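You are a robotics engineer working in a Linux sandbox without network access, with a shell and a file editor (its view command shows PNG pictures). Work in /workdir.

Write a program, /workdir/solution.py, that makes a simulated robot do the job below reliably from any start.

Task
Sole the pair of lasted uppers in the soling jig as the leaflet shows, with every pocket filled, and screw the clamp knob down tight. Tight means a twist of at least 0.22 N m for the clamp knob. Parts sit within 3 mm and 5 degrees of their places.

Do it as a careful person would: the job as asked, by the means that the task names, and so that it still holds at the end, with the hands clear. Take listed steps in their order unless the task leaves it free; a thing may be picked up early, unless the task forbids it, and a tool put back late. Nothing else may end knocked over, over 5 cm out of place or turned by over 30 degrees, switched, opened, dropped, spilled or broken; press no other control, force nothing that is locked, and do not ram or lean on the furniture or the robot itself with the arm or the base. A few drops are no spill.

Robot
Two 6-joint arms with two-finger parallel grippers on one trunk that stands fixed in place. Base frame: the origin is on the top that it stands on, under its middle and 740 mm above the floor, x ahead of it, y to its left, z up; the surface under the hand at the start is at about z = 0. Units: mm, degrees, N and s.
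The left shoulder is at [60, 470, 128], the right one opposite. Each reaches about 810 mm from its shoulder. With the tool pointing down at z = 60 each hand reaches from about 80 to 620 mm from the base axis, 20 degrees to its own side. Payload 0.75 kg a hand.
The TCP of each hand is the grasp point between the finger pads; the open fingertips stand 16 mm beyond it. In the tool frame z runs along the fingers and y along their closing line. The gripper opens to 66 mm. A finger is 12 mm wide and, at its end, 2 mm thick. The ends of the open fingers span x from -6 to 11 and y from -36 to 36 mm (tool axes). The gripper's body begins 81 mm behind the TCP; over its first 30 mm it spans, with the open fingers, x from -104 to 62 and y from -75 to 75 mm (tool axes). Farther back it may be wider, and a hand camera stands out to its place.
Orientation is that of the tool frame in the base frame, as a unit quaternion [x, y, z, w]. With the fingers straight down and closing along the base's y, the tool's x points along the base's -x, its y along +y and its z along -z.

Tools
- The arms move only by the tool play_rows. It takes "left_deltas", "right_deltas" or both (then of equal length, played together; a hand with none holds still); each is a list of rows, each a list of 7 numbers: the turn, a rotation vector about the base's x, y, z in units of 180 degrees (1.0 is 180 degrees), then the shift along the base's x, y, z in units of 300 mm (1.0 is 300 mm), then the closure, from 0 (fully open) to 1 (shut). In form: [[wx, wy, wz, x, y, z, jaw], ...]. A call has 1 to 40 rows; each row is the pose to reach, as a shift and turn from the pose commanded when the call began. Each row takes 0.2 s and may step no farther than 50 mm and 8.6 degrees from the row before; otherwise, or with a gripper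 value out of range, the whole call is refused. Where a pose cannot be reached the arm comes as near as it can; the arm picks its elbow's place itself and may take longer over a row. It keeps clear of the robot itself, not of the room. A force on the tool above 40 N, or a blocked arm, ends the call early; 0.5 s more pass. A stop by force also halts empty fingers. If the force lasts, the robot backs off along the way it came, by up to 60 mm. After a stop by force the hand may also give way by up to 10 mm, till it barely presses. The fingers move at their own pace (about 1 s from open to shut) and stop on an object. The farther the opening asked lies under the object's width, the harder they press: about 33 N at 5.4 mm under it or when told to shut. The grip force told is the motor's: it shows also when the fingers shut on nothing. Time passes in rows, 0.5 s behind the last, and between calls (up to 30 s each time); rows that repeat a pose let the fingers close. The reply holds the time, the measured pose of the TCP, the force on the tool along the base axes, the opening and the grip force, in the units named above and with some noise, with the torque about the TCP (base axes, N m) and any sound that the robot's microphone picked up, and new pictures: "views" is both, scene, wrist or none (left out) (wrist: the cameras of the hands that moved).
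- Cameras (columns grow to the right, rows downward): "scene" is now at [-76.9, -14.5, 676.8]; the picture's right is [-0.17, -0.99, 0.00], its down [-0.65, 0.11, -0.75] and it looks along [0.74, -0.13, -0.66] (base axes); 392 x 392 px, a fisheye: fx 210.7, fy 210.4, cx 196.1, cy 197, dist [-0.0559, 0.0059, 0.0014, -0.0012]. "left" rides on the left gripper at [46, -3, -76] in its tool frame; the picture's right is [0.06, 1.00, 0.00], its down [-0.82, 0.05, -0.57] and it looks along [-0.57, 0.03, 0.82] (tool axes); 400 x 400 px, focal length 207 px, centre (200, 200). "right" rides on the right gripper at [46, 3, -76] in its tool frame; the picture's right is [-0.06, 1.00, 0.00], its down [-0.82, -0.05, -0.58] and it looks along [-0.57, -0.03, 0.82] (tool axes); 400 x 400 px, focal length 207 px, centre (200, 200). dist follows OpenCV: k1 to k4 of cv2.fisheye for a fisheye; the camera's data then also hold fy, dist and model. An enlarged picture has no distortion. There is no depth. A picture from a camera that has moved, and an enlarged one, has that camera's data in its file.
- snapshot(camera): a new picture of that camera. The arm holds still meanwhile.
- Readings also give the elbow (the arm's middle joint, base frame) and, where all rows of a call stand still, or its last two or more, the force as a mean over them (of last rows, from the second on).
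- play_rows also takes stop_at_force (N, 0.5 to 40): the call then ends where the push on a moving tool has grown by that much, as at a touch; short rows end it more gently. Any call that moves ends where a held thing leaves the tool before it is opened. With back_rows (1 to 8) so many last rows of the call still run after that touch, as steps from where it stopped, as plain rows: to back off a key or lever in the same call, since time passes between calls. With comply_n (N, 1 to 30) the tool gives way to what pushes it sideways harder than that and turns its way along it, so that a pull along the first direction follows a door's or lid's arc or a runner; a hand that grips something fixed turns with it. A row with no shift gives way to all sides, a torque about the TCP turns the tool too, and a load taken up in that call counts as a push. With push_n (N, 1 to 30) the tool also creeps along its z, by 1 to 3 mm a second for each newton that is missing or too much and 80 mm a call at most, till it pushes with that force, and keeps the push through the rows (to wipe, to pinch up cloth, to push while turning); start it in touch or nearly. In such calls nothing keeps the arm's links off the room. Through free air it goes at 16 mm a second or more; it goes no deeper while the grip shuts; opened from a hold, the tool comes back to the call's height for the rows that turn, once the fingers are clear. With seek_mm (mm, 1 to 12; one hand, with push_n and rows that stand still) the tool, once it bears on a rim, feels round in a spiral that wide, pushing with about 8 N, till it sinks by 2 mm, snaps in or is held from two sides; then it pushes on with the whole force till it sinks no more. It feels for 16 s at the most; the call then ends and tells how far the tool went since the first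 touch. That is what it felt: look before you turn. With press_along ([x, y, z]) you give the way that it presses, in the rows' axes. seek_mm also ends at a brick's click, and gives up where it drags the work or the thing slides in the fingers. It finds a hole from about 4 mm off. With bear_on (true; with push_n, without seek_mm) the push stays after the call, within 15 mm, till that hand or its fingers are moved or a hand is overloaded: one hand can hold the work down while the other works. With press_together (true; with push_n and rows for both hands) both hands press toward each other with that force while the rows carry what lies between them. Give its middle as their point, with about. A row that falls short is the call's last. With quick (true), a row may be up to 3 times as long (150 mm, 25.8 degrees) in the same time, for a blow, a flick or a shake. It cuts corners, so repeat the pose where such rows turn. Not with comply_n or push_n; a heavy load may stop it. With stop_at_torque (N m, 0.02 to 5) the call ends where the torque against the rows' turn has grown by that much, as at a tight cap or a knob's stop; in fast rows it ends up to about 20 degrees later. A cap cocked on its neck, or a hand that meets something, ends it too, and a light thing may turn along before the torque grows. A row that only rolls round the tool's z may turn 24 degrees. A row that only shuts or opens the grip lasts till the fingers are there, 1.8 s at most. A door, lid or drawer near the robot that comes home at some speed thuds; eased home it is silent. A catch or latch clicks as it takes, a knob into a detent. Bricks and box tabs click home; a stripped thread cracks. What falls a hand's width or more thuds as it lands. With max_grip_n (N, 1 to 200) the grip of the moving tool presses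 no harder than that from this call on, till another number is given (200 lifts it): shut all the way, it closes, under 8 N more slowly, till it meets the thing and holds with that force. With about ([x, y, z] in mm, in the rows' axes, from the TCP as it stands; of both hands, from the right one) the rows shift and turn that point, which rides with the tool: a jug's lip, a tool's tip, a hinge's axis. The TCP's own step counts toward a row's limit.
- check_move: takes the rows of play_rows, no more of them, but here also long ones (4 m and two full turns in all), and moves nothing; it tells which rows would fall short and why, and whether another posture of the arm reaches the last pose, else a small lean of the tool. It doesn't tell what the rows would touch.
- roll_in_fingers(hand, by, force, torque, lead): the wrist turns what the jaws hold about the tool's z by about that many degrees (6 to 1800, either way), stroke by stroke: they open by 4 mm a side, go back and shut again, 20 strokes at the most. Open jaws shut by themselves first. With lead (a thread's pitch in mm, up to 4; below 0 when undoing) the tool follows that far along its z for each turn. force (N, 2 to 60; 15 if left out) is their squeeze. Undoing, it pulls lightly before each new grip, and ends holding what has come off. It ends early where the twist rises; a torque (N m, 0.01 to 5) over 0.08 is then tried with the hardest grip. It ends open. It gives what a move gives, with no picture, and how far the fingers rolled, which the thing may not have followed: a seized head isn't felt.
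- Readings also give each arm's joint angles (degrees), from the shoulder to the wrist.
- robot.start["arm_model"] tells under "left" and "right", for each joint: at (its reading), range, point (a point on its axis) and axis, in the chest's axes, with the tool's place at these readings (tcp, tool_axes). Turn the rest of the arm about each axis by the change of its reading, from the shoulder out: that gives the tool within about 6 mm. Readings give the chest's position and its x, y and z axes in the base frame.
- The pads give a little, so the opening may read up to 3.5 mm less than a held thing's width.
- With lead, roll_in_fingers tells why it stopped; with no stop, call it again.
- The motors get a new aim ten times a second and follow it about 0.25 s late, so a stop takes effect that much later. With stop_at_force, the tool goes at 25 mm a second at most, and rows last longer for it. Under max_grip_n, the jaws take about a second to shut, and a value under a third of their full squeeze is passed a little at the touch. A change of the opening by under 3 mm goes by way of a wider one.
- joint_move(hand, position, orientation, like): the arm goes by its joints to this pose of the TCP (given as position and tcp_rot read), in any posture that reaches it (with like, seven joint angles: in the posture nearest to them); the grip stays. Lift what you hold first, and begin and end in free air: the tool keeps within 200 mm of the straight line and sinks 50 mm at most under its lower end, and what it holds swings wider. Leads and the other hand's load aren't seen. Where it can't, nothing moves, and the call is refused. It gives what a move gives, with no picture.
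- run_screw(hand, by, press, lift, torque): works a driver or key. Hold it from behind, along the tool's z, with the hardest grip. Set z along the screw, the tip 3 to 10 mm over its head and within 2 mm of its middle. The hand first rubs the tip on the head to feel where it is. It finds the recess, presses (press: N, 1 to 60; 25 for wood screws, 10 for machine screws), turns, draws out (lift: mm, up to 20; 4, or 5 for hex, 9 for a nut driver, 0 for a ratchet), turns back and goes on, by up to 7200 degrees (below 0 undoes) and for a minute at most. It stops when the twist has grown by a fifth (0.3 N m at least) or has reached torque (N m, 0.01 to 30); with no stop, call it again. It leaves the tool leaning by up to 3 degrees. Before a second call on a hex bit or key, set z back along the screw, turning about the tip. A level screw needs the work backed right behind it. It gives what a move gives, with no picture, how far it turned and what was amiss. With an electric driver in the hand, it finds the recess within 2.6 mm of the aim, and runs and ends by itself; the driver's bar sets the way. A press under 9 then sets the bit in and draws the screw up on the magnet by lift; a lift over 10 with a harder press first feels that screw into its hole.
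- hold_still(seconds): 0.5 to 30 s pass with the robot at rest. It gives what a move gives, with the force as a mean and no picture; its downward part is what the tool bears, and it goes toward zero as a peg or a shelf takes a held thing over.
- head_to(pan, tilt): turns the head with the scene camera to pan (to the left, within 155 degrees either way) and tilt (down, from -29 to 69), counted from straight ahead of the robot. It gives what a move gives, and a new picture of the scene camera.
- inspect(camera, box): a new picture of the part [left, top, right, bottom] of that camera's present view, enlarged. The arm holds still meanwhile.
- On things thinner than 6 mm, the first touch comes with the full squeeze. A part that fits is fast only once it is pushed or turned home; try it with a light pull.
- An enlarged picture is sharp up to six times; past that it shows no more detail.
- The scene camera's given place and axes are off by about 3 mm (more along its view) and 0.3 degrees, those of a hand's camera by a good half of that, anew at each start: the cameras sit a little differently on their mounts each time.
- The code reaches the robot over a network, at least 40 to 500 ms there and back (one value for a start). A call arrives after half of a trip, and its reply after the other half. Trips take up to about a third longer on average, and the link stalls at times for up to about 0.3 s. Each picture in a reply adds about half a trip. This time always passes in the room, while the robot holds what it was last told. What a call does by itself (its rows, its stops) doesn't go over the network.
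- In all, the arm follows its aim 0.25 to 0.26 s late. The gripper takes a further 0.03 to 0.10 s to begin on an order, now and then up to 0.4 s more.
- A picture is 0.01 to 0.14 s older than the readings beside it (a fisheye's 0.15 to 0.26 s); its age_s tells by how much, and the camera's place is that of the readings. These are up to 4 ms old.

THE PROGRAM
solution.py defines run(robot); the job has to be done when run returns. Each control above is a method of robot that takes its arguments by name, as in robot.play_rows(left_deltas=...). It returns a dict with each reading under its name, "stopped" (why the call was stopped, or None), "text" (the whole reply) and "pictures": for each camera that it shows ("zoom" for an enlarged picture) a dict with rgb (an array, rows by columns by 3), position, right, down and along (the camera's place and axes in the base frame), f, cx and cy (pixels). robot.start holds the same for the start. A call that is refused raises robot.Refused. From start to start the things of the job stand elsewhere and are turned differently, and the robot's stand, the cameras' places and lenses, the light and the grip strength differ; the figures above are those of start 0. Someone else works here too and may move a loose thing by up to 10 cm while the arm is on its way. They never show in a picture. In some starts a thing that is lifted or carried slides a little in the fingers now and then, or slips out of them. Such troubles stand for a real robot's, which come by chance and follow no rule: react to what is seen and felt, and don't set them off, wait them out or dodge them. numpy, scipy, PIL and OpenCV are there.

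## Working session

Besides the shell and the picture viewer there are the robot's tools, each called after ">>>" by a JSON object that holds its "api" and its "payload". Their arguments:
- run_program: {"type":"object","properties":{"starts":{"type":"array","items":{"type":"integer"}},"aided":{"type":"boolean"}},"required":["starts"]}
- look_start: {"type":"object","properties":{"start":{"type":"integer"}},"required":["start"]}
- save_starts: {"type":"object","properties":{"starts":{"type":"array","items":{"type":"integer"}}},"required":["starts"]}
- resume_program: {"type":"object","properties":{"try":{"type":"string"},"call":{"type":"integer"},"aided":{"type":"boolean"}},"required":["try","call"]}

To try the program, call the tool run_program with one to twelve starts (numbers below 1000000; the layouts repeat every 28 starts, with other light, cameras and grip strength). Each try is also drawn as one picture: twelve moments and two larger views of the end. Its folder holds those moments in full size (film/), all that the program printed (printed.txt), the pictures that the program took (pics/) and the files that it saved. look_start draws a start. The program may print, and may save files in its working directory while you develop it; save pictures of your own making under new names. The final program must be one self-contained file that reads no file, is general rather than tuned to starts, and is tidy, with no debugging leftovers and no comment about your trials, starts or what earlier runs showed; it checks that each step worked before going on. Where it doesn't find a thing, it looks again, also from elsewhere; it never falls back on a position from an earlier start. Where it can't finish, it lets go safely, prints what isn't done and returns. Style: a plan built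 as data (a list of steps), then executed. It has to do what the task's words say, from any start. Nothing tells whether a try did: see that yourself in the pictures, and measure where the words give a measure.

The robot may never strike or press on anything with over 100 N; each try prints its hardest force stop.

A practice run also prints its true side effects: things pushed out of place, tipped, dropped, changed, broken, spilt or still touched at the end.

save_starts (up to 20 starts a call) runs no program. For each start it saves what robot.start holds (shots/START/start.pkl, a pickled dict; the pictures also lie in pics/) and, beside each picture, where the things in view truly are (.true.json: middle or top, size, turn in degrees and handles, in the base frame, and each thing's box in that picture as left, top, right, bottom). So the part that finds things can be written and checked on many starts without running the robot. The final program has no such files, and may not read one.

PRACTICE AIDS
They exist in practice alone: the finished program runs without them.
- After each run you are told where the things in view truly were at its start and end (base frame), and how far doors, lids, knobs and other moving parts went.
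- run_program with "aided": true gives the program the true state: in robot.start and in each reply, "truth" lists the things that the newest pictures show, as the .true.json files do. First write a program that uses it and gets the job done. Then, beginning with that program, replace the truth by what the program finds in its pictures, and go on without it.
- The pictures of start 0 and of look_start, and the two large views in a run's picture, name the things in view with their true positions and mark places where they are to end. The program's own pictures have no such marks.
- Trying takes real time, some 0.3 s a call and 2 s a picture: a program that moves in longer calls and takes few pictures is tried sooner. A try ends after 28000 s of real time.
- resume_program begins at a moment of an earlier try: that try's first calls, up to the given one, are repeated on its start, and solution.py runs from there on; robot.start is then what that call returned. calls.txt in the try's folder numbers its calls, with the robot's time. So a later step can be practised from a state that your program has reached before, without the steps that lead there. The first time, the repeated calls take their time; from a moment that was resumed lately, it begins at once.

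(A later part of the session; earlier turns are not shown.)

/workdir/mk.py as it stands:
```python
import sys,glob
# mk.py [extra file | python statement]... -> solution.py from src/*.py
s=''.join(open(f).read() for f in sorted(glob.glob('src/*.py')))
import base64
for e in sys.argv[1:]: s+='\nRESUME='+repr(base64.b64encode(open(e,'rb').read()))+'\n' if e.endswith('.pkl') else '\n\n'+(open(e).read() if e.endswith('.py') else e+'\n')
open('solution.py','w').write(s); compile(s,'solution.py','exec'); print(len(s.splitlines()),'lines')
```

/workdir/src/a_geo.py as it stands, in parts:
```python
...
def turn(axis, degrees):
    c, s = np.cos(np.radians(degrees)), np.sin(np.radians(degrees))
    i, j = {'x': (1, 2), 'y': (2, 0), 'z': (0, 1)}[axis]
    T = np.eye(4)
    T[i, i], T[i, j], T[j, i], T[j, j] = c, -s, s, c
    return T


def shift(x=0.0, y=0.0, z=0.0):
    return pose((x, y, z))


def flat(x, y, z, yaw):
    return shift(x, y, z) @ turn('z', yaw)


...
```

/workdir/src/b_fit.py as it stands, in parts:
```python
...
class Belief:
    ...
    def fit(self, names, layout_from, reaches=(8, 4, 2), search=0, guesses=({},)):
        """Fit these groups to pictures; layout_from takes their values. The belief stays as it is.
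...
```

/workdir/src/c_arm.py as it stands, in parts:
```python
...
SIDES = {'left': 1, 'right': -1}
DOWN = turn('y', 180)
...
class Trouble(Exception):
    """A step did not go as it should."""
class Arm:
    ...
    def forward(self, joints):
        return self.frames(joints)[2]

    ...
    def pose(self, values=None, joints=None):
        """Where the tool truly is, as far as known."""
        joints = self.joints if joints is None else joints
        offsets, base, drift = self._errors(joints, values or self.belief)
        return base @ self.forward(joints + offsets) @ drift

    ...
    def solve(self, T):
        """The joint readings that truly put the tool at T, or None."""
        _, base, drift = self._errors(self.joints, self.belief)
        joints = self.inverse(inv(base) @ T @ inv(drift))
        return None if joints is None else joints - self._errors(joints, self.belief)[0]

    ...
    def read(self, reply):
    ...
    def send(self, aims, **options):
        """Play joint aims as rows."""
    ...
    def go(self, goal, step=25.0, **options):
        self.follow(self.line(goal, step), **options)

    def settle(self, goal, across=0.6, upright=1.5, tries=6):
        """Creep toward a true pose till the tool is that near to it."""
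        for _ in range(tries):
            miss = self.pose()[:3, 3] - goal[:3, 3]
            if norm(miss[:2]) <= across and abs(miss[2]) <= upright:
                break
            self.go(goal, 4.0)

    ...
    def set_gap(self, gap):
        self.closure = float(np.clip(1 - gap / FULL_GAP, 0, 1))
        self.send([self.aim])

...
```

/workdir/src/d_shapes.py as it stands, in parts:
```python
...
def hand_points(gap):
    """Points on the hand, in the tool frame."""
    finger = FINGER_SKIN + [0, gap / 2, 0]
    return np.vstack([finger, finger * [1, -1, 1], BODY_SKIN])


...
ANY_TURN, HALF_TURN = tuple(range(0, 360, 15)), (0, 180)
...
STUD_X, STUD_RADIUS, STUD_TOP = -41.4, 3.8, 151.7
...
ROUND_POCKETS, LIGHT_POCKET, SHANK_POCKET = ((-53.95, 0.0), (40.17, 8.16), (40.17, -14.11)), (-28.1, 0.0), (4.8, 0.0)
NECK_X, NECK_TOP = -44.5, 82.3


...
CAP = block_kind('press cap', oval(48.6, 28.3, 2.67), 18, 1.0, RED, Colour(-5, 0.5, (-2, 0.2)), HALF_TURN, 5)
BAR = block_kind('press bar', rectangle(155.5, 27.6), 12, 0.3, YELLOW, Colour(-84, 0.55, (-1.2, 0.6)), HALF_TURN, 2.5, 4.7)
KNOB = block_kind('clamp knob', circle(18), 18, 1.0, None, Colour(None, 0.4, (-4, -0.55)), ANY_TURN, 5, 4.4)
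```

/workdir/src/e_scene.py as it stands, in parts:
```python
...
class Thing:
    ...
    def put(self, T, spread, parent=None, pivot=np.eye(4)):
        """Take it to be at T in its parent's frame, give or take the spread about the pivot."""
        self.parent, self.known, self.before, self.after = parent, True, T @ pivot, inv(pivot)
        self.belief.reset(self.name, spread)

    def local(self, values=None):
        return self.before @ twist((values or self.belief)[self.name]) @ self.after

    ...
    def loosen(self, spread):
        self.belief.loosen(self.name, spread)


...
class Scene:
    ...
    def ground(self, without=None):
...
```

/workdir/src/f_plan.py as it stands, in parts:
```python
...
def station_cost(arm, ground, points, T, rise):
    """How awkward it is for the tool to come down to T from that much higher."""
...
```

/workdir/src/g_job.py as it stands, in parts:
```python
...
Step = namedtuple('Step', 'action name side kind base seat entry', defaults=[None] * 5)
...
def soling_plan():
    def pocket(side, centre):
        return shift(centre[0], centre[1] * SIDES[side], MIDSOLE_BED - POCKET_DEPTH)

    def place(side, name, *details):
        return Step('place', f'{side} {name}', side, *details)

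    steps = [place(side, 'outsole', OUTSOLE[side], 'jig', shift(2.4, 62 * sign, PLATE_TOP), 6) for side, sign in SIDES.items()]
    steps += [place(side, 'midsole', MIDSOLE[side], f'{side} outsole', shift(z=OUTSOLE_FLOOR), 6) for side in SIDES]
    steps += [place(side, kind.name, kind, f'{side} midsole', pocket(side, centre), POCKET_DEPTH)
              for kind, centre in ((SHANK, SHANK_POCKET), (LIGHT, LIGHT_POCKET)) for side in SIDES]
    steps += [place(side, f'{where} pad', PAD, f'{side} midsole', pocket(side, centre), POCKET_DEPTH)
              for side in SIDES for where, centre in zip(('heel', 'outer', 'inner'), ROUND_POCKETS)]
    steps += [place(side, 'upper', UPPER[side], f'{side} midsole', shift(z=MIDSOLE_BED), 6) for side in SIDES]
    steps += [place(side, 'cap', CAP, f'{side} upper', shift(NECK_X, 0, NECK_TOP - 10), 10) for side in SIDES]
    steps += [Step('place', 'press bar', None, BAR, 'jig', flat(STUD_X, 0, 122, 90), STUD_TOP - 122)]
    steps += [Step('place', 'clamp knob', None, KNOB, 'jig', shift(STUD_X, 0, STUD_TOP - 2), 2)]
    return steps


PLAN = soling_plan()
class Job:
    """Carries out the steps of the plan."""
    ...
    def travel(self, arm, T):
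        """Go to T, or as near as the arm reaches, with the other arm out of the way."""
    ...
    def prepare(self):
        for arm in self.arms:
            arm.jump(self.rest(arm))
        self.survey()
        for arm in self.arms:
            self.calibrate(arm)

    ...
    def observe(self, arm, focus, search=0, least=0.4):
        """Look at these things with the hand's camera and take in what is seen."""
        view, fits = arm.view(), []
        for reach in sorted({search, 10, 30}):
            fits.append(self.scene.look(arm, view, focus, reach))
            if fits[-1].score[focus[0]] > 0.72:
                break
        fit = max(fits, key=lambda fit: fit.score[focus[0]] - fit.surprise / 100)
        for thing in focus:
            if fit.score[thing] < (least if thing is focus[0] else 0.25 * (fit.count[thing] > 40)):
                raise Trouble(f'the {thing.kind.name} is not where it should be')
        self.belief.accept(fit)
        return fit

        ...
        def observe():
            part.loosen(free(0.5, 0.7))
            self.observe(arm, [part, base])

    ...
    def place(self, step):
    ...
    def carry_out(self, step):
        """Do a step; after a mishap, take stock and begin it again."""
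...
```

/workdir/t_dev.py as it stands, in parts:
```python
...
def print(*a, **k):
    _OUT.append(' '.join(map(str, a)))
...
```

View /tmp/m.png

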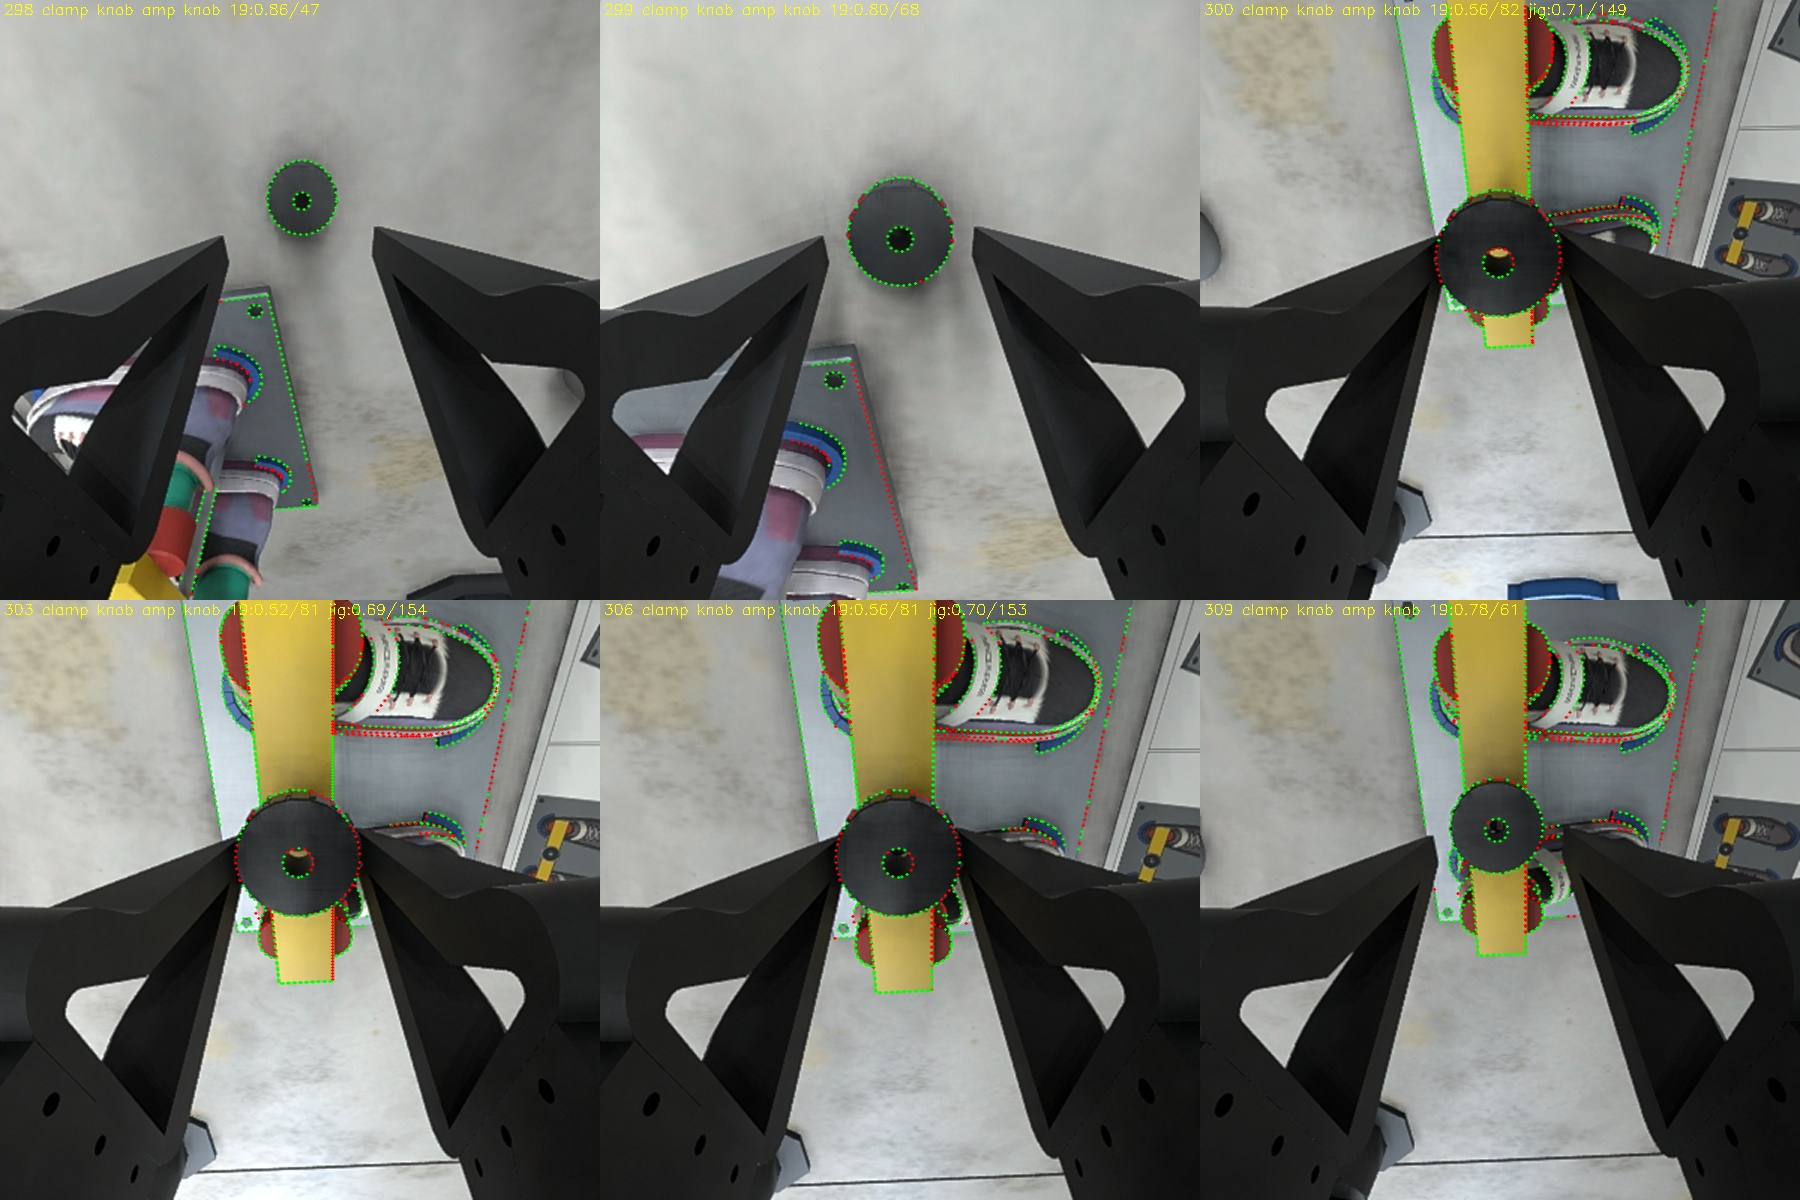

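```bash
cd /workdir && python - <<'E'
import re
p='src/g_job.py'; s=open(p).read()
s=s.replace("""    steps += [place(side, 'cap', CAP, f'{side} upper', shift(NECK_X, 0, NECK_TOP - 10), 10) for side in SIDES]
    steps += [Step('place', 'press bar', None, BAR, 'jig', flat(STUD_X, 0, 122, 90), STUD_TOP - 122)]
    steps += [Step('place', 'clamp knob', None, KNOB, 'jig', shift(STUD_X, 0, STUD_TOP - 2), 2)]
""","""    steps += [place(side, 'cap', CAP, f'{side} upper', shift(NECK_X, 0, CAP_SEAT), NECK_TOP - CAP_SEAT) for side in SIDES]
    steps += [Step('place', 'press bar', None, BAR, 'jig', flat(STUD_X, 0, BAR_SEAT, 90), STUD_TOP - BAR_SEAT),
              Step('place', 'clamp knob', None, KNOB, 'jig', shift(STUD_X, 0, THREAD_START), STUD_TOP - THREAD_START)]
""")
s=s.replace("""        for thing in focus:
            if fit.score[thing] < (least if thing is focus[0] else 0.25 * (fit.count[thing] > 40)):
                raise Trouble(f'the {thing.kind.name} is not where it should be')
""","""        if fit.score[focus[0]] < least:
            raise Trouble(f'the {focus[0].kind.name} is not where it should be')
""")
open(p,'w').write(s)
p='src/d_shapes.py'; s=open(p).read()
s=s.replace("NECK_X, NECK_TOP = -44.5, 82.3\n","NECK_X, NECK_TOP, CAP_SEAT = -44.5, 82.3, 75.0\nBAR_SEAT, THREAD_START = 125.0, 144.0\n")
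open(p,'w').write(s)
E
cat > x_knob.py <<'E'
def EXPERIMENT(job):
    for s in PLAN:
        if s.name in job.placed and s.kind in (CAP, BAR):
            p = job.placed[s.name]; p.put(shift(z=s.seat[2, 3] - p.local()[2, 3]) @ p.local(), [0.4, 0.4, 0.2, 0.1, 0.1, 0.3], p.parent)
    job.carry_out(PLAN[-1])
    knob = job.placed['clamp knob']; ground = job.scene.ground(knob)
    opts = []
    for arm in job.arms:
        for lean in range(-8, 9, 2):
            R = DOWN @ turn('y', lean); tool = shift(z=10) @ R @ shift(z=-11)
            for t in ANY_TURN:
                T = knob.pose() @ turn('z', t) @ tool; j = arm.solve(T)
                c = station_cost(arm, ground, hand_points(46), T, 15)
                if c < np.inf: opts.append((c + abs(lean) + abs(j[5]) / 60, arm, tool, t, lean))
    c, arm, tool, t, lean = min(opts, key=lambda o: o[0]); print('choice', c, arm.side, t, lean)
    goal = lambda h=0: shift(z=h) @ knob.pose() @ turn('z', t) @ tool
    arm.closure = 1 - 48 / 66
    job.travel(arm, goal(22)); job.observe(arm, [knob]); arm.go(goal(), 4); arm.settle(goal(), 1, 1.2, 3); job.observe(arm, [knob], least=0)
    for k in range(8):
        print('before', arm.joints, arm.pose()[:3, 3], knob.pose()[:3, 3])
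        r = job.robot.roll_in_fingers(hand=arm.side, by=360, lead=2.0, torque=0.35); arm.read(r)
        print({k: v for k, v in r.items() if k not in ('text', 'pictures') and not k.startswith(('left', 'right', 'chest'))}); print(r['text'])
        knob.loosen([0, 0, 3, 0, 0, 0]); job.observe(arm, [knob], least=0); print('knob', knob.pose()[:3, 3])
        if r['stopped']: break
E
python mk.py t_dev.py runs/018_start0/state_520.pkl x_knob.py
```

```text
1688 lines
```

>>> {"api": "resume_program", "payload": {"try": "018_start0", "call": 520}}

```text
start 0: the program ran to its end; ended at 1507 s after 25 calls; force stops 0; side effects: sj knob is still touched; picture: runs/019_start0/film.png
truly, at the start (base frame, mm): left outsole middle [169.0, 303.0, 5.0], turned -84.0 degrees; left midsole middle [506.0, 463.0, 11.0], turned 36.0 degrees; lasted left upper middle [311.0, 294.0, 41.0], turned 77.0 degrees; cushion pad middle [191.0, -60.0, 5.0], turned -138.0 degrees; cushion pad middle [321.0, 474.0, 5.0], turned -79.0 degrees; heel light middle [445.0, 204.0, 5.0], turned 13.0 degrees; arch shank middle [292.0, 429.0, 5.0], turned 92.0 degrees; press cap middle [174.0, 69.0, 9.0], turned -106.0 degrees; right outsole middle [348.0, -154.0, 5.0], turned 8.0 degrees; right midsole middle [381.0, -260.0, 11.0], turned 15.0 degrees; lasted right upper middle [319.0, -397.0, 41.0], turned -4.0 degrees; cushion pad middle [232.0, -40.0, 5.0], turned -152.0 degrees; cushion pad middle [250.0, -296.0, 5.0], turned 46.0 degrees; heel light middle [233.0, -208.0, 5.0], turned 122.0 degrees; arch shank middle [271.0, -474.0, 5.0], turned -98.0 degrees; press cap middle [125.0, -168.0, 9.0], turned 60.0 degrees
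truly, at the end (base frame, mm): left outsole middle [363.0, 91.0, 16.0], turned 0.0 degrees; left midsole middle [340.0, 91.0, 32.0], turned 104.0 degrees; lasted left upper middle [366.0, 93.0, 83.0], turned 0.0 degrees; cushion pad middle [352.0, 38.0, 31.0], turned -9.0 degrees; heel light middle [346.0, 63.0, 31.0], turned 104.0 degrees; right midsole middle [363.0, -30.0, 27.0], turned 0.0 degrees; lasted right upper middle [362.0, -29.0, 73.0], turned 0.0 degrees; cushion pad middle [222.0, 30.0, 5.0], turned -148.0 degrees; cushion pad middle [250.0, -296.0, 5.0], turned 46.0 degrees; press cap middle [319.0, -30.0, 116.0], turned 179.0 degrees; press bar middle [318.0, 30.0, 136.0], turned -88.0 degrees; clamp knob middle [318.0, 30.0, 153.0], turned -12.0 degrees; soling leaflet middle [593.0, 99.0, 133.0], turned -91.0 degrees; left cavity frame middle [388.0, -789.0, 14.0], turned -90.0 degrees
orce: 12.4
left_joint angles: [59.5, 30.4, 0.0, 58.4, 3.3, 88.5, -175.4]
left_elbow: [160.9, 297.9, 354.5]
right_position: [228.5, -564.8, 329.9]
right_tcp_rot: [-0.009, 1.0, 0.008, 0.02]
right_wrist_f
{'stopped': 'the arm has no room for the strokes', 'clock': 1506.4, 'head pan, tilt': [0.0, 60.1], 'fingers rolled': 205.0, 'strokes': 6}
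angles: [-31.4, -28.6, 0.0, 97.2, 2.0, 109.9, -31.7]
right_elbow: [-17.0, -422.6, 421.4]
chest position: [0.1, -0.1, 128.0]
chest axes: [[1.0, 0.0, -0.0001], [0.0, 1.0, 0.0], [0.0001, 0.0, 1.0]]
head pan, tilt: [0.0, 60.1]
fingers rolled: 205.0
strokes: 6
stopped: the arm has no room for the strokes
knob [316.15  34.34 143.93]
END calls 545 t 1506.4 real 171
```

```bash
cd /workdir && grep -v -E '^(left|right|chest|head)' runs/019_start0/out.txt | cut -c1-300; grep -E '^left' runs/019_start0/out.txt | tail -8;  tail -12 runs/019_start0/calls.txt
```

```text
== clamp knob call 520 t 0
  choice clamp knob 19 [ 223. -145.] right cost 3.2 w 36 lean 12 
  L1 amp knob 19:0.78/53 sur 0.7 arm [-0.1  0.1  0.2] own [ 0.  -0.1 -0.  -0.  -0.  -0.1]
  L2 amp knob 19:0.67/70 sur 1.1 arm [-0.   0.   0.3] own [-0.5  0.4  0.1  0.   0.  -1.7]
  L3 amp knob 19:0.67/70 sur 1.1 arm [-0.   0.   0.3] own [-0.5  0.4  0.1  0.   0.  -1.7]
  L4 amp knob 19:0.67/70 sur 1.1 arm [-0.   0.   0.3] own [-0.5  0.4  0.1  0.   0.  -1.7]
  gap 0.0 -> 35.5 33.4N z 24.8 F [ 4.07  9.67 -0.98]
  L5 amp knob 19:0.59/74 jig:0.76/195 sur 4.0 arm [0.3 0.3 0. ] own [-0.2  0.1  0.5  0.4  0.7 -0.4]
  L6 amp knob 19:0.61/74 jig:0.76/195 sur 4.0 arm [0.3 0.3 0. ] own [-0.2  0.1  0.6  0.4  0.8 -0.3]
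  L7 amp knob 19:0.61/74 jig:0.76/195 sur 4.0 arm [0.3 0.3 0. ] own [-0.2  0.1  0.6  0.4  0.8 -0.3]
  L8 amp knob 19:0.57/75 jig:0.77/177 sur 1.6 arm [-0.   0.1 -0.1] own [ 0.  -0.  -0.1  0.2  0.1  0.3]
  L9 amp knob 19:0.58/75 jig:0.77/177 sur 1.6 arm [-0.   0.1 -0.1] own [ 0.  -0.  -0.1  0.2  0.1  0.3]
  L10 amp knob 19:0.58/75 jig:0.77/177 sur 1.6 arm [-0.   0.1 -0.1] own [ 0.  -0.  -0.1  0.2  0.1  0.3]
  L11 amp knob 19:0.55/76 jig:0.78/175 sur 1.6 arm [-0.2 -0.   0. ] own [-0.1 -0.   0.4  0.3  0.5  0.1]
  L12 amp knob 19:0.54/76 jig:0.78/175 sur 1.7 arm [-0.2 -0.   0. ] own [-0.1 -0.   0.4  0.3  0.5  0.1]
  L13 amp knob 19:0.54/76 jig:0.78/175 sur 1.7 arm [-0.2 -0.   0. ] own [-0.1 -0.   0.4  0.3  0.5  0.1]
   miss [-0.1 -0.1  0.3 -0.   0.   0.2] proud 0.3 [ 6.4 15.7  5.8]
  gap 41.0 -> 40.6 0.2N z 170.3 F [ 1.91  4.59 -1.45]
  L14 amp knob 19:0.62/44 sur 1.1 arm [-0.1 -0.1 -0.1] own [-0.  -0.1  0.   0.2  0.5 -0.2]
  L15 amp knob 19:0.62/44 sur 1.1 arm [-0.1 -0.1 -0.1] own [-0.  -0.1  0.   0.2  0.5 -0.2]
  L16 amp knob 19:0.62/44 sur 1.1 arm [-0.1 -0.1 -0.1] own [-0.  -0.1  0.   0.2  0.5 -0.2]
   rests [-0.  -0.1  0.   0.2  0.5 -0.2]
choice 1.335292753641148 left 240 0
  L17 amp knob 19:0.54/65 sur 2.7 arm [-0.  -0.3  0.3] own [-0.3 -0.1  0.1  0.  -0.   0. ]
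  L18 amp knob 19:0.54/65 sur 2.7 arm [-0.  -0.3  0.3] own [-0.3 -0.1  0.1  0.  -0.   0. ]
  L19 amp knob 19:0.54/65 sur 2.7 arm [-0.  -0.3  0.3] own [-0.3 -0.1  0.1  0.  -0.   0. ]
  L20 amp knob 19:0.59/76 sur 3.2 arm [ 0.1 -0.1  0.2] own [ 0.   0.2  0.1 -0.   0.   0. ]
  L21 amp knob 19:0.59/76 sur 3.2 arm [ 0.1 -0.1  0.2] own [ 0.   0.2  0.1 -0.   0.   0. ]
  L22 amp knob 19:0.59/76 sur 3.2 arm [ 0.1 -0.1  0.2] own [ 0.   0.2  0.1 -0.   0.   0. ]
before [59.32 29.87 58.55  3.79 88.63 -0.9 ] [315.06  35.08 163.6 ] [316.1   34.18 144.01]
  STOP roll_in_fingers the arm has no room for the strokes
clock: 1506.4
{'stopped': 'the arm has no room for the strokes', 'clock': 1506.4, 'head pan, tilt': [0.0, 60.1], 'fingers rolled': 205.0, 'strokes': 6}
clock: 1506.4
fingers rolled: 205.0
strokes: 6
stopped: the arm has no room for the strokes
  L23 amp knob 19:0.51/78 sur 3.8 arm [0.8 0.9 0.4] own [ 0.2  0.  -0.1 -0.  -0.  -0. ]
  L24 amp knob 19:0.52/78 sur 3.8 arm [0.8 0.9 0.4] own [ 0.2  0.  -0.1 -0.  -0.  -0. ]
  L25 amp knob 19:0.52/78 sur 3.8 arm [0.8 0.9 0.4] own [ 0.2  0.  -0.1 -0.  -0.  -0. ]
knob [316.15  34.34 143.93]
END calls 545 t 1506.4 real 171
left_position: [310.2, 22.9, 163.9]
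left_tcp_rot: [0.887, -0.46, 0.004, 0.037]
left_wrist_force: [-7.4, 14.6, -4.2]
left_torque: [-0.36, -0.09, 0.04]
left_finger_gap: 36.4
left_finger_force: 12.4
left_joint angles: [59.5, 30.4, 0.0, 58.4, 3.3, 88.5, -175.4]
left_elbow: [160.9, 297.9, 354.5]
534 1418.0 s snapshot
535 1426.6 s play_rows
536 1428.3 s play_rows
537 1430.1 s play_rows
538 1430.4 s snapshot
539 1442.7 s play_rows
540 1448.3 s play_rows
541 1448.6 s snapshot
542 1457.2 s play_rows
543 1457.4 s snapshot
544 1506.4 s roll_in_fingers
545 1506.6 s snapshot
```

View /workdir/runs/019_start0/film.png

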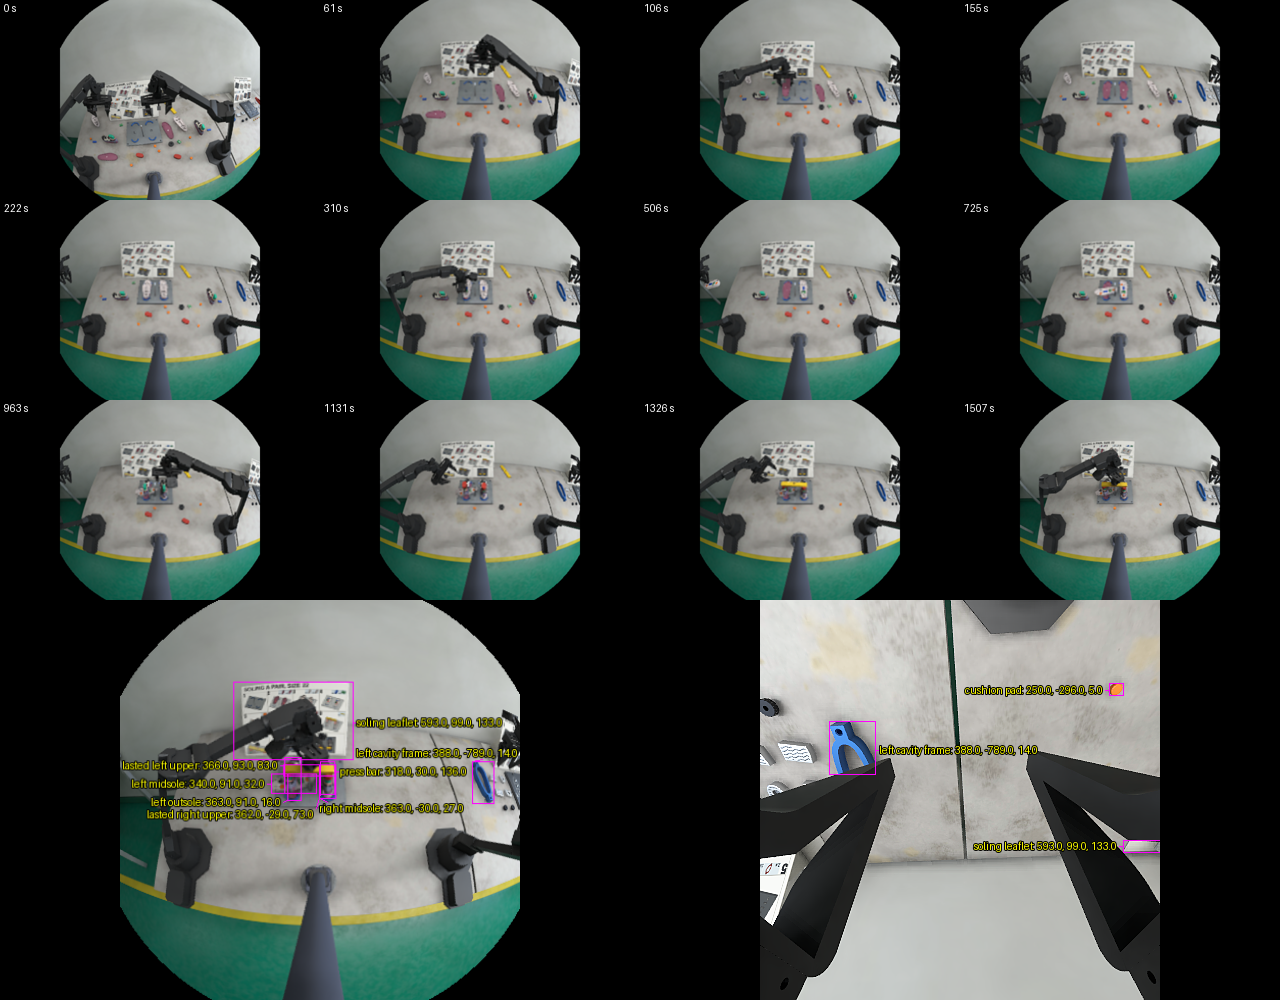

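```bash
cd /workdir && cat > x_knob.py <<'E'
def _run(robot):
    job = Job(robot); job.prepare()
    job.carry_out(PLAN[-1])
    knob = job.placed['clamp knob']; ground = job.scene.ground(knob)
    opts = []
    for arm in job.arms:
        for lean in range(-8, 9, 2):
            R = DOWN @ turn('y', lean); tool = shift(z=10) @ R @ shift(z=-11)
            for t in ANY_TURN:
                T = knob.pose() @ turn('z', t) @ tool; j = arm.solve(T)
                c = station_cost(arm, ground, hand_points(46), T, 15)
                if c < np.inf: opts.append((c + abs(lean) + abs(j[5] * arm.sense[5] + 90) / 60, arm, tool, t, lean))
    c, arm, tool, t, lean = min(opts, key=lambda o: o[0]); print('choice', round(c, 1), arm.side, t, lean, arm.limits[5], arm.sense)
    goal = lambda h=0: shift(z=h) @ knob.pose() @ turn('z', t) @ tool
    arm.closure = 1 - 48 / 66
    job.travel(arm, goal(22)); job.observe(arm, [knob]); arm.go(goal(), 4); arm.settle(goal(), 1, 1.2, 3); job.observe(arm, [knob], least=0)
    def rep(tag):
        tq = arm.reply[arm.side + '_torque']
        print(f' {tag} j6 {arm.joints[5]:.1f} aim {arm.aim[5]:.1f} tq {np.dot(tq, arm.forward(arm.joints)[:3, 2]):.2f} gap {arm.gap} grip {arm.grip} p {arm.pose()[:3, 3] - knob.pose()[:3, 3]} F {arm.force} t {robot.clock:.0f}')
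    e6 = np.eye(6)[5] * arm.sense[5]
    for stroke in range(3):
        arm.set_gap(0); rep('shut')
        for k in range(4):
            arm.send([arm.aim + 45 * e6]); rep('turn')
        arm.set_gap(46); rep('open')
        arm.send([arm.aim - 180 * e6]); rep('back')
        knob.loosen([0, 0, 2, 0, 0, 0]); job.observe(arm, [knob], least=0); print('knob', knob.pose()[:3, 3])
    for k in range(2):
        r = job.robot.roll_in_fingers(hand=arm.side, by=540, lead=1.5, torque=0.35); arm.read(r); rep('roll')
        print({k: v for k, v in r.items() if k not in ('text', 'pictures') and not k.startswith(('left', 'right', 'chest', 'head'))})
        knob.loosen([0, 0, 3, 0, 0, 0]); job.observe(arm, [knob], least=0); print('knob', knob.pose()[:3, 3])
E
sed -i "/if name == 'roll_in_fingers'/d" t_dev.py; python mk.py t_dev.py x_knob.py
```

```text
1692 lines
```

>>> {"api": "run_program", "payload": {"starts": [0,5]}}

```text
start 0: the program ran to its end; ended at 298 s after 82 calls; force stops 0; side effects: none; picture: runs/020_start0/film.png
truly, at the start (base frame, mm): left outsole middle [169.0, 303.0, 5.0], turned -84.0 degrees; left midsole middle [506.0, 463.0, 11.0], turned 36.0 degrees; lasted left upper middle [311.0, 294.0, 41.0], turned 77.0 degrees; cushion pad middle [191.0, -60.0, 5.0], turned -138.0 degrees; cushion pad middle [321.0, 474.0, 5.0], turned -79.0 degrees; heel light middle [445.0, 204.0, 5.0], turned 13.0 degrees; arch shank middle [292.0, 429.0, 5.0], turned 92.0 degrees; press cap middle [174.0, 69.0, 9.0], turned -106.0 degrees; right outsole middle [348.0, -154.0, 5.0], turned 8.0 degrees; right midsole middle [381.0, -260.0, 11.0], turned 15.0 degrees; lasted right upper middle [319.0, -397.0, 41.0], turned -4.0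 degrees; cushion pad middle [232.0, -40.0, 5.0], turned -152.0 degrees; cushion pad middle [250.0, -296.0, 5.0], turned 46.0 degrees; heel light middle [233.0, -208.0, 5.0], turned 122.0 degrees; arch shank middle [271.0, -474.0, 5.0], turned -98.0 degrees; press cap middle [125.0, -168.0, 9.0], turned 60.0 degrees
truly, at the end (base frame, mm): left outsole middle [169.0, 303.0, 5.0], turned -84.0 degrees; left midsole middle [506.0, 463.0, 11.0], turned 36.0 degrees; lasted left upper middle [311.0, 294.0, 41.0], turned 77.0 degrees; cushion pad middle [191.0, -60.0, 5.0], turned -138.0 degrees; cushion pad middle [321.0, 474.0, 5.0], turned -79.0 degrees; cushion pad middle [108.0, 130.0, 5.0], turned 5.0 degrees; heel light middle [445.0, 204.0, 5.0], turned 13.0 degrees; arch shank middle [292.0, 429.0, 5.0], turned 92.0 degrees; press cap middle [174.0, 69.0, 9.0], turned -106.0 degrees; right outsole middle [348.0, -154.0, 5.0], turned 8.0 degrees; right midsole middle [381.0, -260.0, 11.0], turned 15.0 degrees; lasted right upper middle [319.0, -397.0, 41.0], turned -4.0 degrees; cushion pad middle [232.0, -40.0, 5.0], turned -152.0 degrees; cushion pad middle [250.0, -296.0, 5.0], turned 46.0 degrees; arch shank middle [271.0, -474.0, 5.0], turned -98.0 degrees; press cap middle [125.0, -168.0, 9.0], turned 60.0 degrees
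choice 1.3 left 330 0 [-175.  175.] [-1.  1.  1. -1.  1. -1.]
knob [316.6   34.35 144.07]
knob [316.6   34.36 143.03]
knob [316.58  34.37 142.55]
{'stopped': None, 'clock': 248.6, 'fingers rolled': 243.0, 'strokes': 5}
knob [316.59  34.36 142.77]
{'stopped': 'the force on the tool changed by as much as was asked; the commanded pose is now the measured one', 'clock': 298.0, 'fingers rolled': 2.0, 'strokes': 2}
knob [316.56  34.37 143.63]
END calls 82 t 298.0 real 241

start 5: the program ran to its end; ended at 165 s after 75 calls; force stops 0; side effects: none; picture: runs/020_start5/film.png
truly, at the start (base frame, mm): left outsole middle [432.0, 189.0, 5.0], turned 2.0 degrees; left midsole middle [448.0, 334.0, 11.0], turned -3.0 degrees; lasted left upper middle [502.0, 467.0, 41.0], turned 148.0 degrees; cushion pad middle [273.0, -79.0, 5.0], turned 105.0 degrees; cushion pad middle [296.0, 247.0, 5.0], turned 27.0 degrees; cushion pad middle [321.0, 157.0, 5.0], turned -59.0 degrees; heel light middle [266.0, 137.0, 5.0], turned 117.0 degrees; arch shank middle [352.0, 399.0, 5.0], turned 174.0 degrees; press cap middle [267.0, 345.0, 9.0], turned 155.0 degrees; right outsole middle [412.0, -210.0, 5.0], turned -178.0 degrees; right midsole middle [574.0, -318.0, 11.0], turned 17.0 degrees; lasted right upper middle [423.0, -505.0, 41.0], turned -45.0 degrees; cushion pad middle [251.0, -137.0, 5.0], turned 81.0 degrees; cushion pad middle [224.0, -242.0, 5.0], turned -35.0 degrees; heel light middle [179.0, -344.0, 5.0], turned 28.0 degrees; press cap middle [155.0, -60.0, 9.0], turned -33.0 degrees
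truly, at the end (base frame, mm): left outsole middle [432.0, 189.0, 5.0], turned 2.0 degrees; left midsole middle [448.0, 334.0, 11.0], turned -3.0 degrees; lasted left upper middle [502.0, 467.0, 41.0], turned 148.0 degrees; cushion pad middle [296.0, 247.0, 5.0], turned 27.0 degrees; cushion pad middle [321.0, 157.0, 5.0], turned -59.0 degrees; heel light middle [266.0, 137.0, 5.0], turned 117.0 degrees; arch shank middle [352.0, 399.0, 5.0], turned 174.0 degrees; press cap middle [267.0, 345.0, 9.0], turned 155.0 degrees; right outsole middle [412.0, -210.0, 5.0], turned -178.0 degrees; right midsole middle [574.0, -318.0, 11.0], turned 17.0 degrees; lasted right upper middle [423.0, -505.0, 41.0], turned -45.0 degrees; cushion pad middle [224.0, -242.0, 5.0], turned -35.0 degrees; cushion pad middle [392.0, -345.0, 5.0], turned 133.0 degrees; heel light middle [179.0, -344.0, 5.0], turned 28.0 degrees; arch shank middle [435.0, -353.0, 5.0], turned 105.0 degrees; press cap middle [155.0, -60.0, 9.0], turned -33.0 degrees
choice 5.5 right 180 -2 [-175.  175.] [1. 1. 1. 1. 1. 1.]
knob [365.43 -20.05 143.16]
knob [365.44 -20.07 142.56]
turn')
    ~~~~~~~~^^^^^^^^^^^^^^^^^^^^^
  File "solution.py", line 586, in send
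    raise Trouble('the move was stopped: ' + str(self.reply['stopped']))
<run_path>.Trouble: the move was stopped: stopped in row 6 (right hand): the held thing left the tool; the commanded pose is now the measured one

END calls 75 t 164.6 real 156
```

```bash
cd /workdir && for s in 0 5; do sed -n '/^choice/,$p' runs/020_start$s/out.txt | grep -v '^  L' | grep -v '^  gap' | cut -c1-200 | head -45; done
```

```text
choice 1.3 left 330 0 [-175.  175.] [-1.  1.  1. -1.  1. -1.]
 shut j6 89.7 aim 89.9 tq -0.02 gap 35.4 grip 32.9 p [-0.17  0.4  22.3 ] F [ 4.07 -8.63  0.83] t 138
 turn j6 45.5 aim 44.9 tq -0.08 gap 35.4 grip 32.2 p [ 0.09 -0.61 21.83] F [ 3.3 -8.4 -0.6] t 140
 turn j6 0.6 aim -0.1 tq -0.04 gap 35.4 grip 32.3 p [-0.27 -1.26 21.89] F [ 4.6 -9.1  0.3] t 142
 turn j6 -44.7 aim -45.1 tq -0.04 gap 35.4 grip 32.5 p [-0.85 -1.45 21.67] F [  4.4 -10.5  -0.1] t 144
 turn j6 -89.6 aim -90.1 tq -0.08 gap 35.4 grip 32.8 p [-1.36 -0.98 21.78] F [-3.1  1.  -5.6] t 146
 open j6 -89.8 aim -90.1 tq -0.04 gap 46.1 grip 0.1 p [-0.53 -0.17 21.97] F [-0.11 -1.3  -5.38] t 147
 back j6 89.4 aim 89.9 tq 0.02 gap 46.1 grip 0.1 p [-0.3   0.96 24.1 ] F [ 4.4 -7.9  1.2] t 153
knob [316.6   34.35 144.07]
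 shut j6 89.7 aim 89.9 tq 0.02 gap 35.1 grip 32.7 p [ 0.21  0.39 24.64] F [ 0.76 -1.91 -3.49] t 155
 turn j6 45.3 aim 44.9 tq -0.06 gap 35.1 grip 33.1 p [ 0.58 -0.61 24.45] F [  5.7 -12.2   0.7] t 157
 turn j6 0.5 aim -0.1 tq -0.04 gap 35.1 grip 33.1 p [-0.2  -1.28 24.03] F [ 2.8 -5.8 -1.2] t 159
 turn j6 -44.6 aim -45.1 tq -0.04 gap 35.1 grip 32.8 p [-0.67 -1.52 24.13] F [ 0.8 -4.5 -1.6] t 161
 turn j6 -89.5 aim -90.1 tq -0.03 gap 35.1 grip 33.2 p [-1.44 -1.07 24.04] F [ 3.5 -8.  -0.4] t 163
 open j6 -90.0 aim -90.1 tq -0.05 gap 46.2 grip 0.1 p [-0.86  0.66 24.51] F [-0.97  0.88 -4.94] t 164
 back j6 89.5 aim 89.9 tq 0.03 gap 46.2 grip 0.1 p [-0.1   1.29 23.45] F [ 0.1  0.1 -3.1] t 169
knob [316.6   34.36 143.03]
 shut j6 89.8 aim 89.9 tq -0.02 gap 35.3 grip 33.0 p [ 0.64  0.36 25.09] F [ 0.32 -0.78 -3.39] t 172
 turn j6 45.5 aim 44.9 tq -0.09 gap 35.1 grip 32.2 p [ 0.73 -0.68 25.04] F [ 2.5 -4.1 -5.5] t 174
 turn j6 0.5 aim -0.1 tq -0.05 gap 35.0 grip 33.1 p [ 0.19 -1.39 24.7 ] F [-1.5 -0.1 -5.8] t 176
 turn j6 -44.6 aim -45.1 tq -0.06 gap 35.0 grip 33.5 p [-0.9  -1.54 24.7 ] F [-1.4  0.4 -4.9] t 178
 turn j6 -89.8 aim -90.1 tq -0.07 gap 35.0 grip 33.2 p [-1.84 -1.06 24.67] F [-6.   5.6 -9.1] t 180
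 open j6 -90.1 aim -90.1 tq -0.02 gap 46.2 grip 0.0 p [-0.28  0.79 24.94] F [-1.01  0.05 -5.18] t 181
 back j6 89.3 aim 89.9 tq 0.02 gap 46.2 grip 0.1 p [-0.17  0.51 25.87] F [  7.2 -13.1   3.2] t 186
knob [316.58  34.37 142.55]
 roll j6 -175.4 aim 89.9 tq 0.05 gap 66.3 grip 0.0 p [-3.11 -4.8  27.3 ] F [-0.65  2.7  -0.9 ] t 249
{'stopped': None, 'clock': 248.6, 'fingers rolled': 243.0, 'strokes': 5}
knob [316.59  34.36 142.77]
  STOP roll_in_fingers the force on the tool changed by as much as was asked; the commanded pose is now the measured one
 roll j6 -175.2 aim 89.9 tq -0.03 gap 66.3 grip 0.1 p [-3.05 -2.04 82.51] F [-6.7 11.  -8.6] t 298
{'stopped': 'the force on the tool changed by as much as was asked; the commanded pose is now the measured one', 'clock': 298.0, 'fingers rolled': 2.0, 'strokes': 2}
knob [316.56  34.37 143.63]
END calls 82 t 298.0 real 241
choice 5.5 right 180 -2 [-175.  175.] [1. 1. 1. 1. 1. 1.]
 shut j6 -40.2 aim -40.0 tq -0.04 gap 34.7 grip 32.8 p [ 0.81 -0.93 21.35] F [11.45 16.25  2.56] t 128
 turn j6 4.5 aim 5.0 tq -0.08 gap 34.9 grip 32.9 p [ 0.61 -0.85 21.45] F [ 3.8  5.2 -6.2] t 130
 turn j6 49.4 aim 50.0 tq -0.05 gap 34.9 grip 32.9 p [ 0.46 -0.68 21.45] F [-10.1 -16.  -23.1] t 132
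 turn j6 94.4 aim 95.0 tq -0.04 gap 34.9 grip 33.0 p [ 0.31 -0.9  21.17] F [16.9 23.   6.6] t 134
 turn j6 139.5 aim 140.0 tq -0.08 gap 34.6 grip 32.6 p [ 0.52 -0.56 21.5 ] F [ -0.3  -0.6 -10.1] t 136
 open j6 139.9 aim 140.0 tq 0.03 gap 45.4 grip 0.0 p [ 0.09 -0.09 21.62] F [ 5.33  7.44 -1.49] t 137
 back j6 -39.8 aim -40.0 tq 0.02 gap 45.4 grip 0.0 p [ 0.36 -1.19 27.96] F [10.  15.4  4.4] t 142
knob [365.43 -20.05 143.16]
 shut j6 -39.8 aim -40.0 tq 0.04 gap 34.6 grip 33.2 p [ 0.81 -0.92 27.79] F [ 7.64 10.85  3.3 ] t 144
 turn j6 4.3 aim 5.0 tq -0.10 gap 34.6 grip 32.5 p [ 0.82 -1.16 28.13] F [-3.5 -5.6 -4.1] t 146
 turn j6 49.4 aim 50.0 tq -0.07 gap 34.7 grip 33.0 p [ 0.58 -1.25 28.07] F [2.1 1.  0.1] t 148
 turn j6 94.4 aim 95.0 tq -0.06 gap 34.7 grip 32.8 p [ 0.51 -0.98 28.21] F [-12.7 -19.7 -13.2] t 150
 turn j6 139.4 aim 140.0 tq -0.05 gap 34.7 grip 33.0 p [ 0.45 -0.76 28.28] F [-10.8 -15.8 -14.9] t 152
 open j6 139.8 aim 140.0 tq -0.04 gap 46.0 grip 0.0 p [ 0.07 -1.14 28.33] F [-2.2  -2.85 -5.99] t 153
 back j6 -39.7 aim -40.0 tq -0.01 gap 46.0 grip 0.0 p [ 0.63 -1.46 31.36] F [5.8 8.  1.4] t 158
knob [365.44 -20.07 142.56]
 shut j6 -40.2 aim -40.0 tq -0.01 gap 34.6 grip 32.6 p [ 1.15 -1.07 32.31] F [-3.12 -3.97 -4.21] t 161
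 turn j6 4.2 aim 5.0 tq -0.08 gap 34.6 grip 33.1 p [ 0.67 -1.47 32.21] F [10.5 13.6  6.3] t 162
  STOP play_rows stopped in row 6 (right hand): the held thing left the tool; the commanded pose is now the measured one
CRASH Traceback (most recent call last):
  File "solution.py", line 1654, in run
    else: _run(robot)
          ~~~~^^^^^^^
  File "solution.py", line 1685, in _run
    arm.send([arm.aim + 45 * e6]); rep('turn')
    ~~~~~~~~^^^^^^^^^^^^^^^^^^^^^
  File "solution.py", line 586, in send
    raise Trouble('the move was stopped: ' + str(self.reply['stopped']))
<run_path>.Trouble: the move was stopped: stopped in row 6 (right hand): the held thing left the tool; the commanded pose is now the measured one

END calls 75 t 164.6 real 156
```

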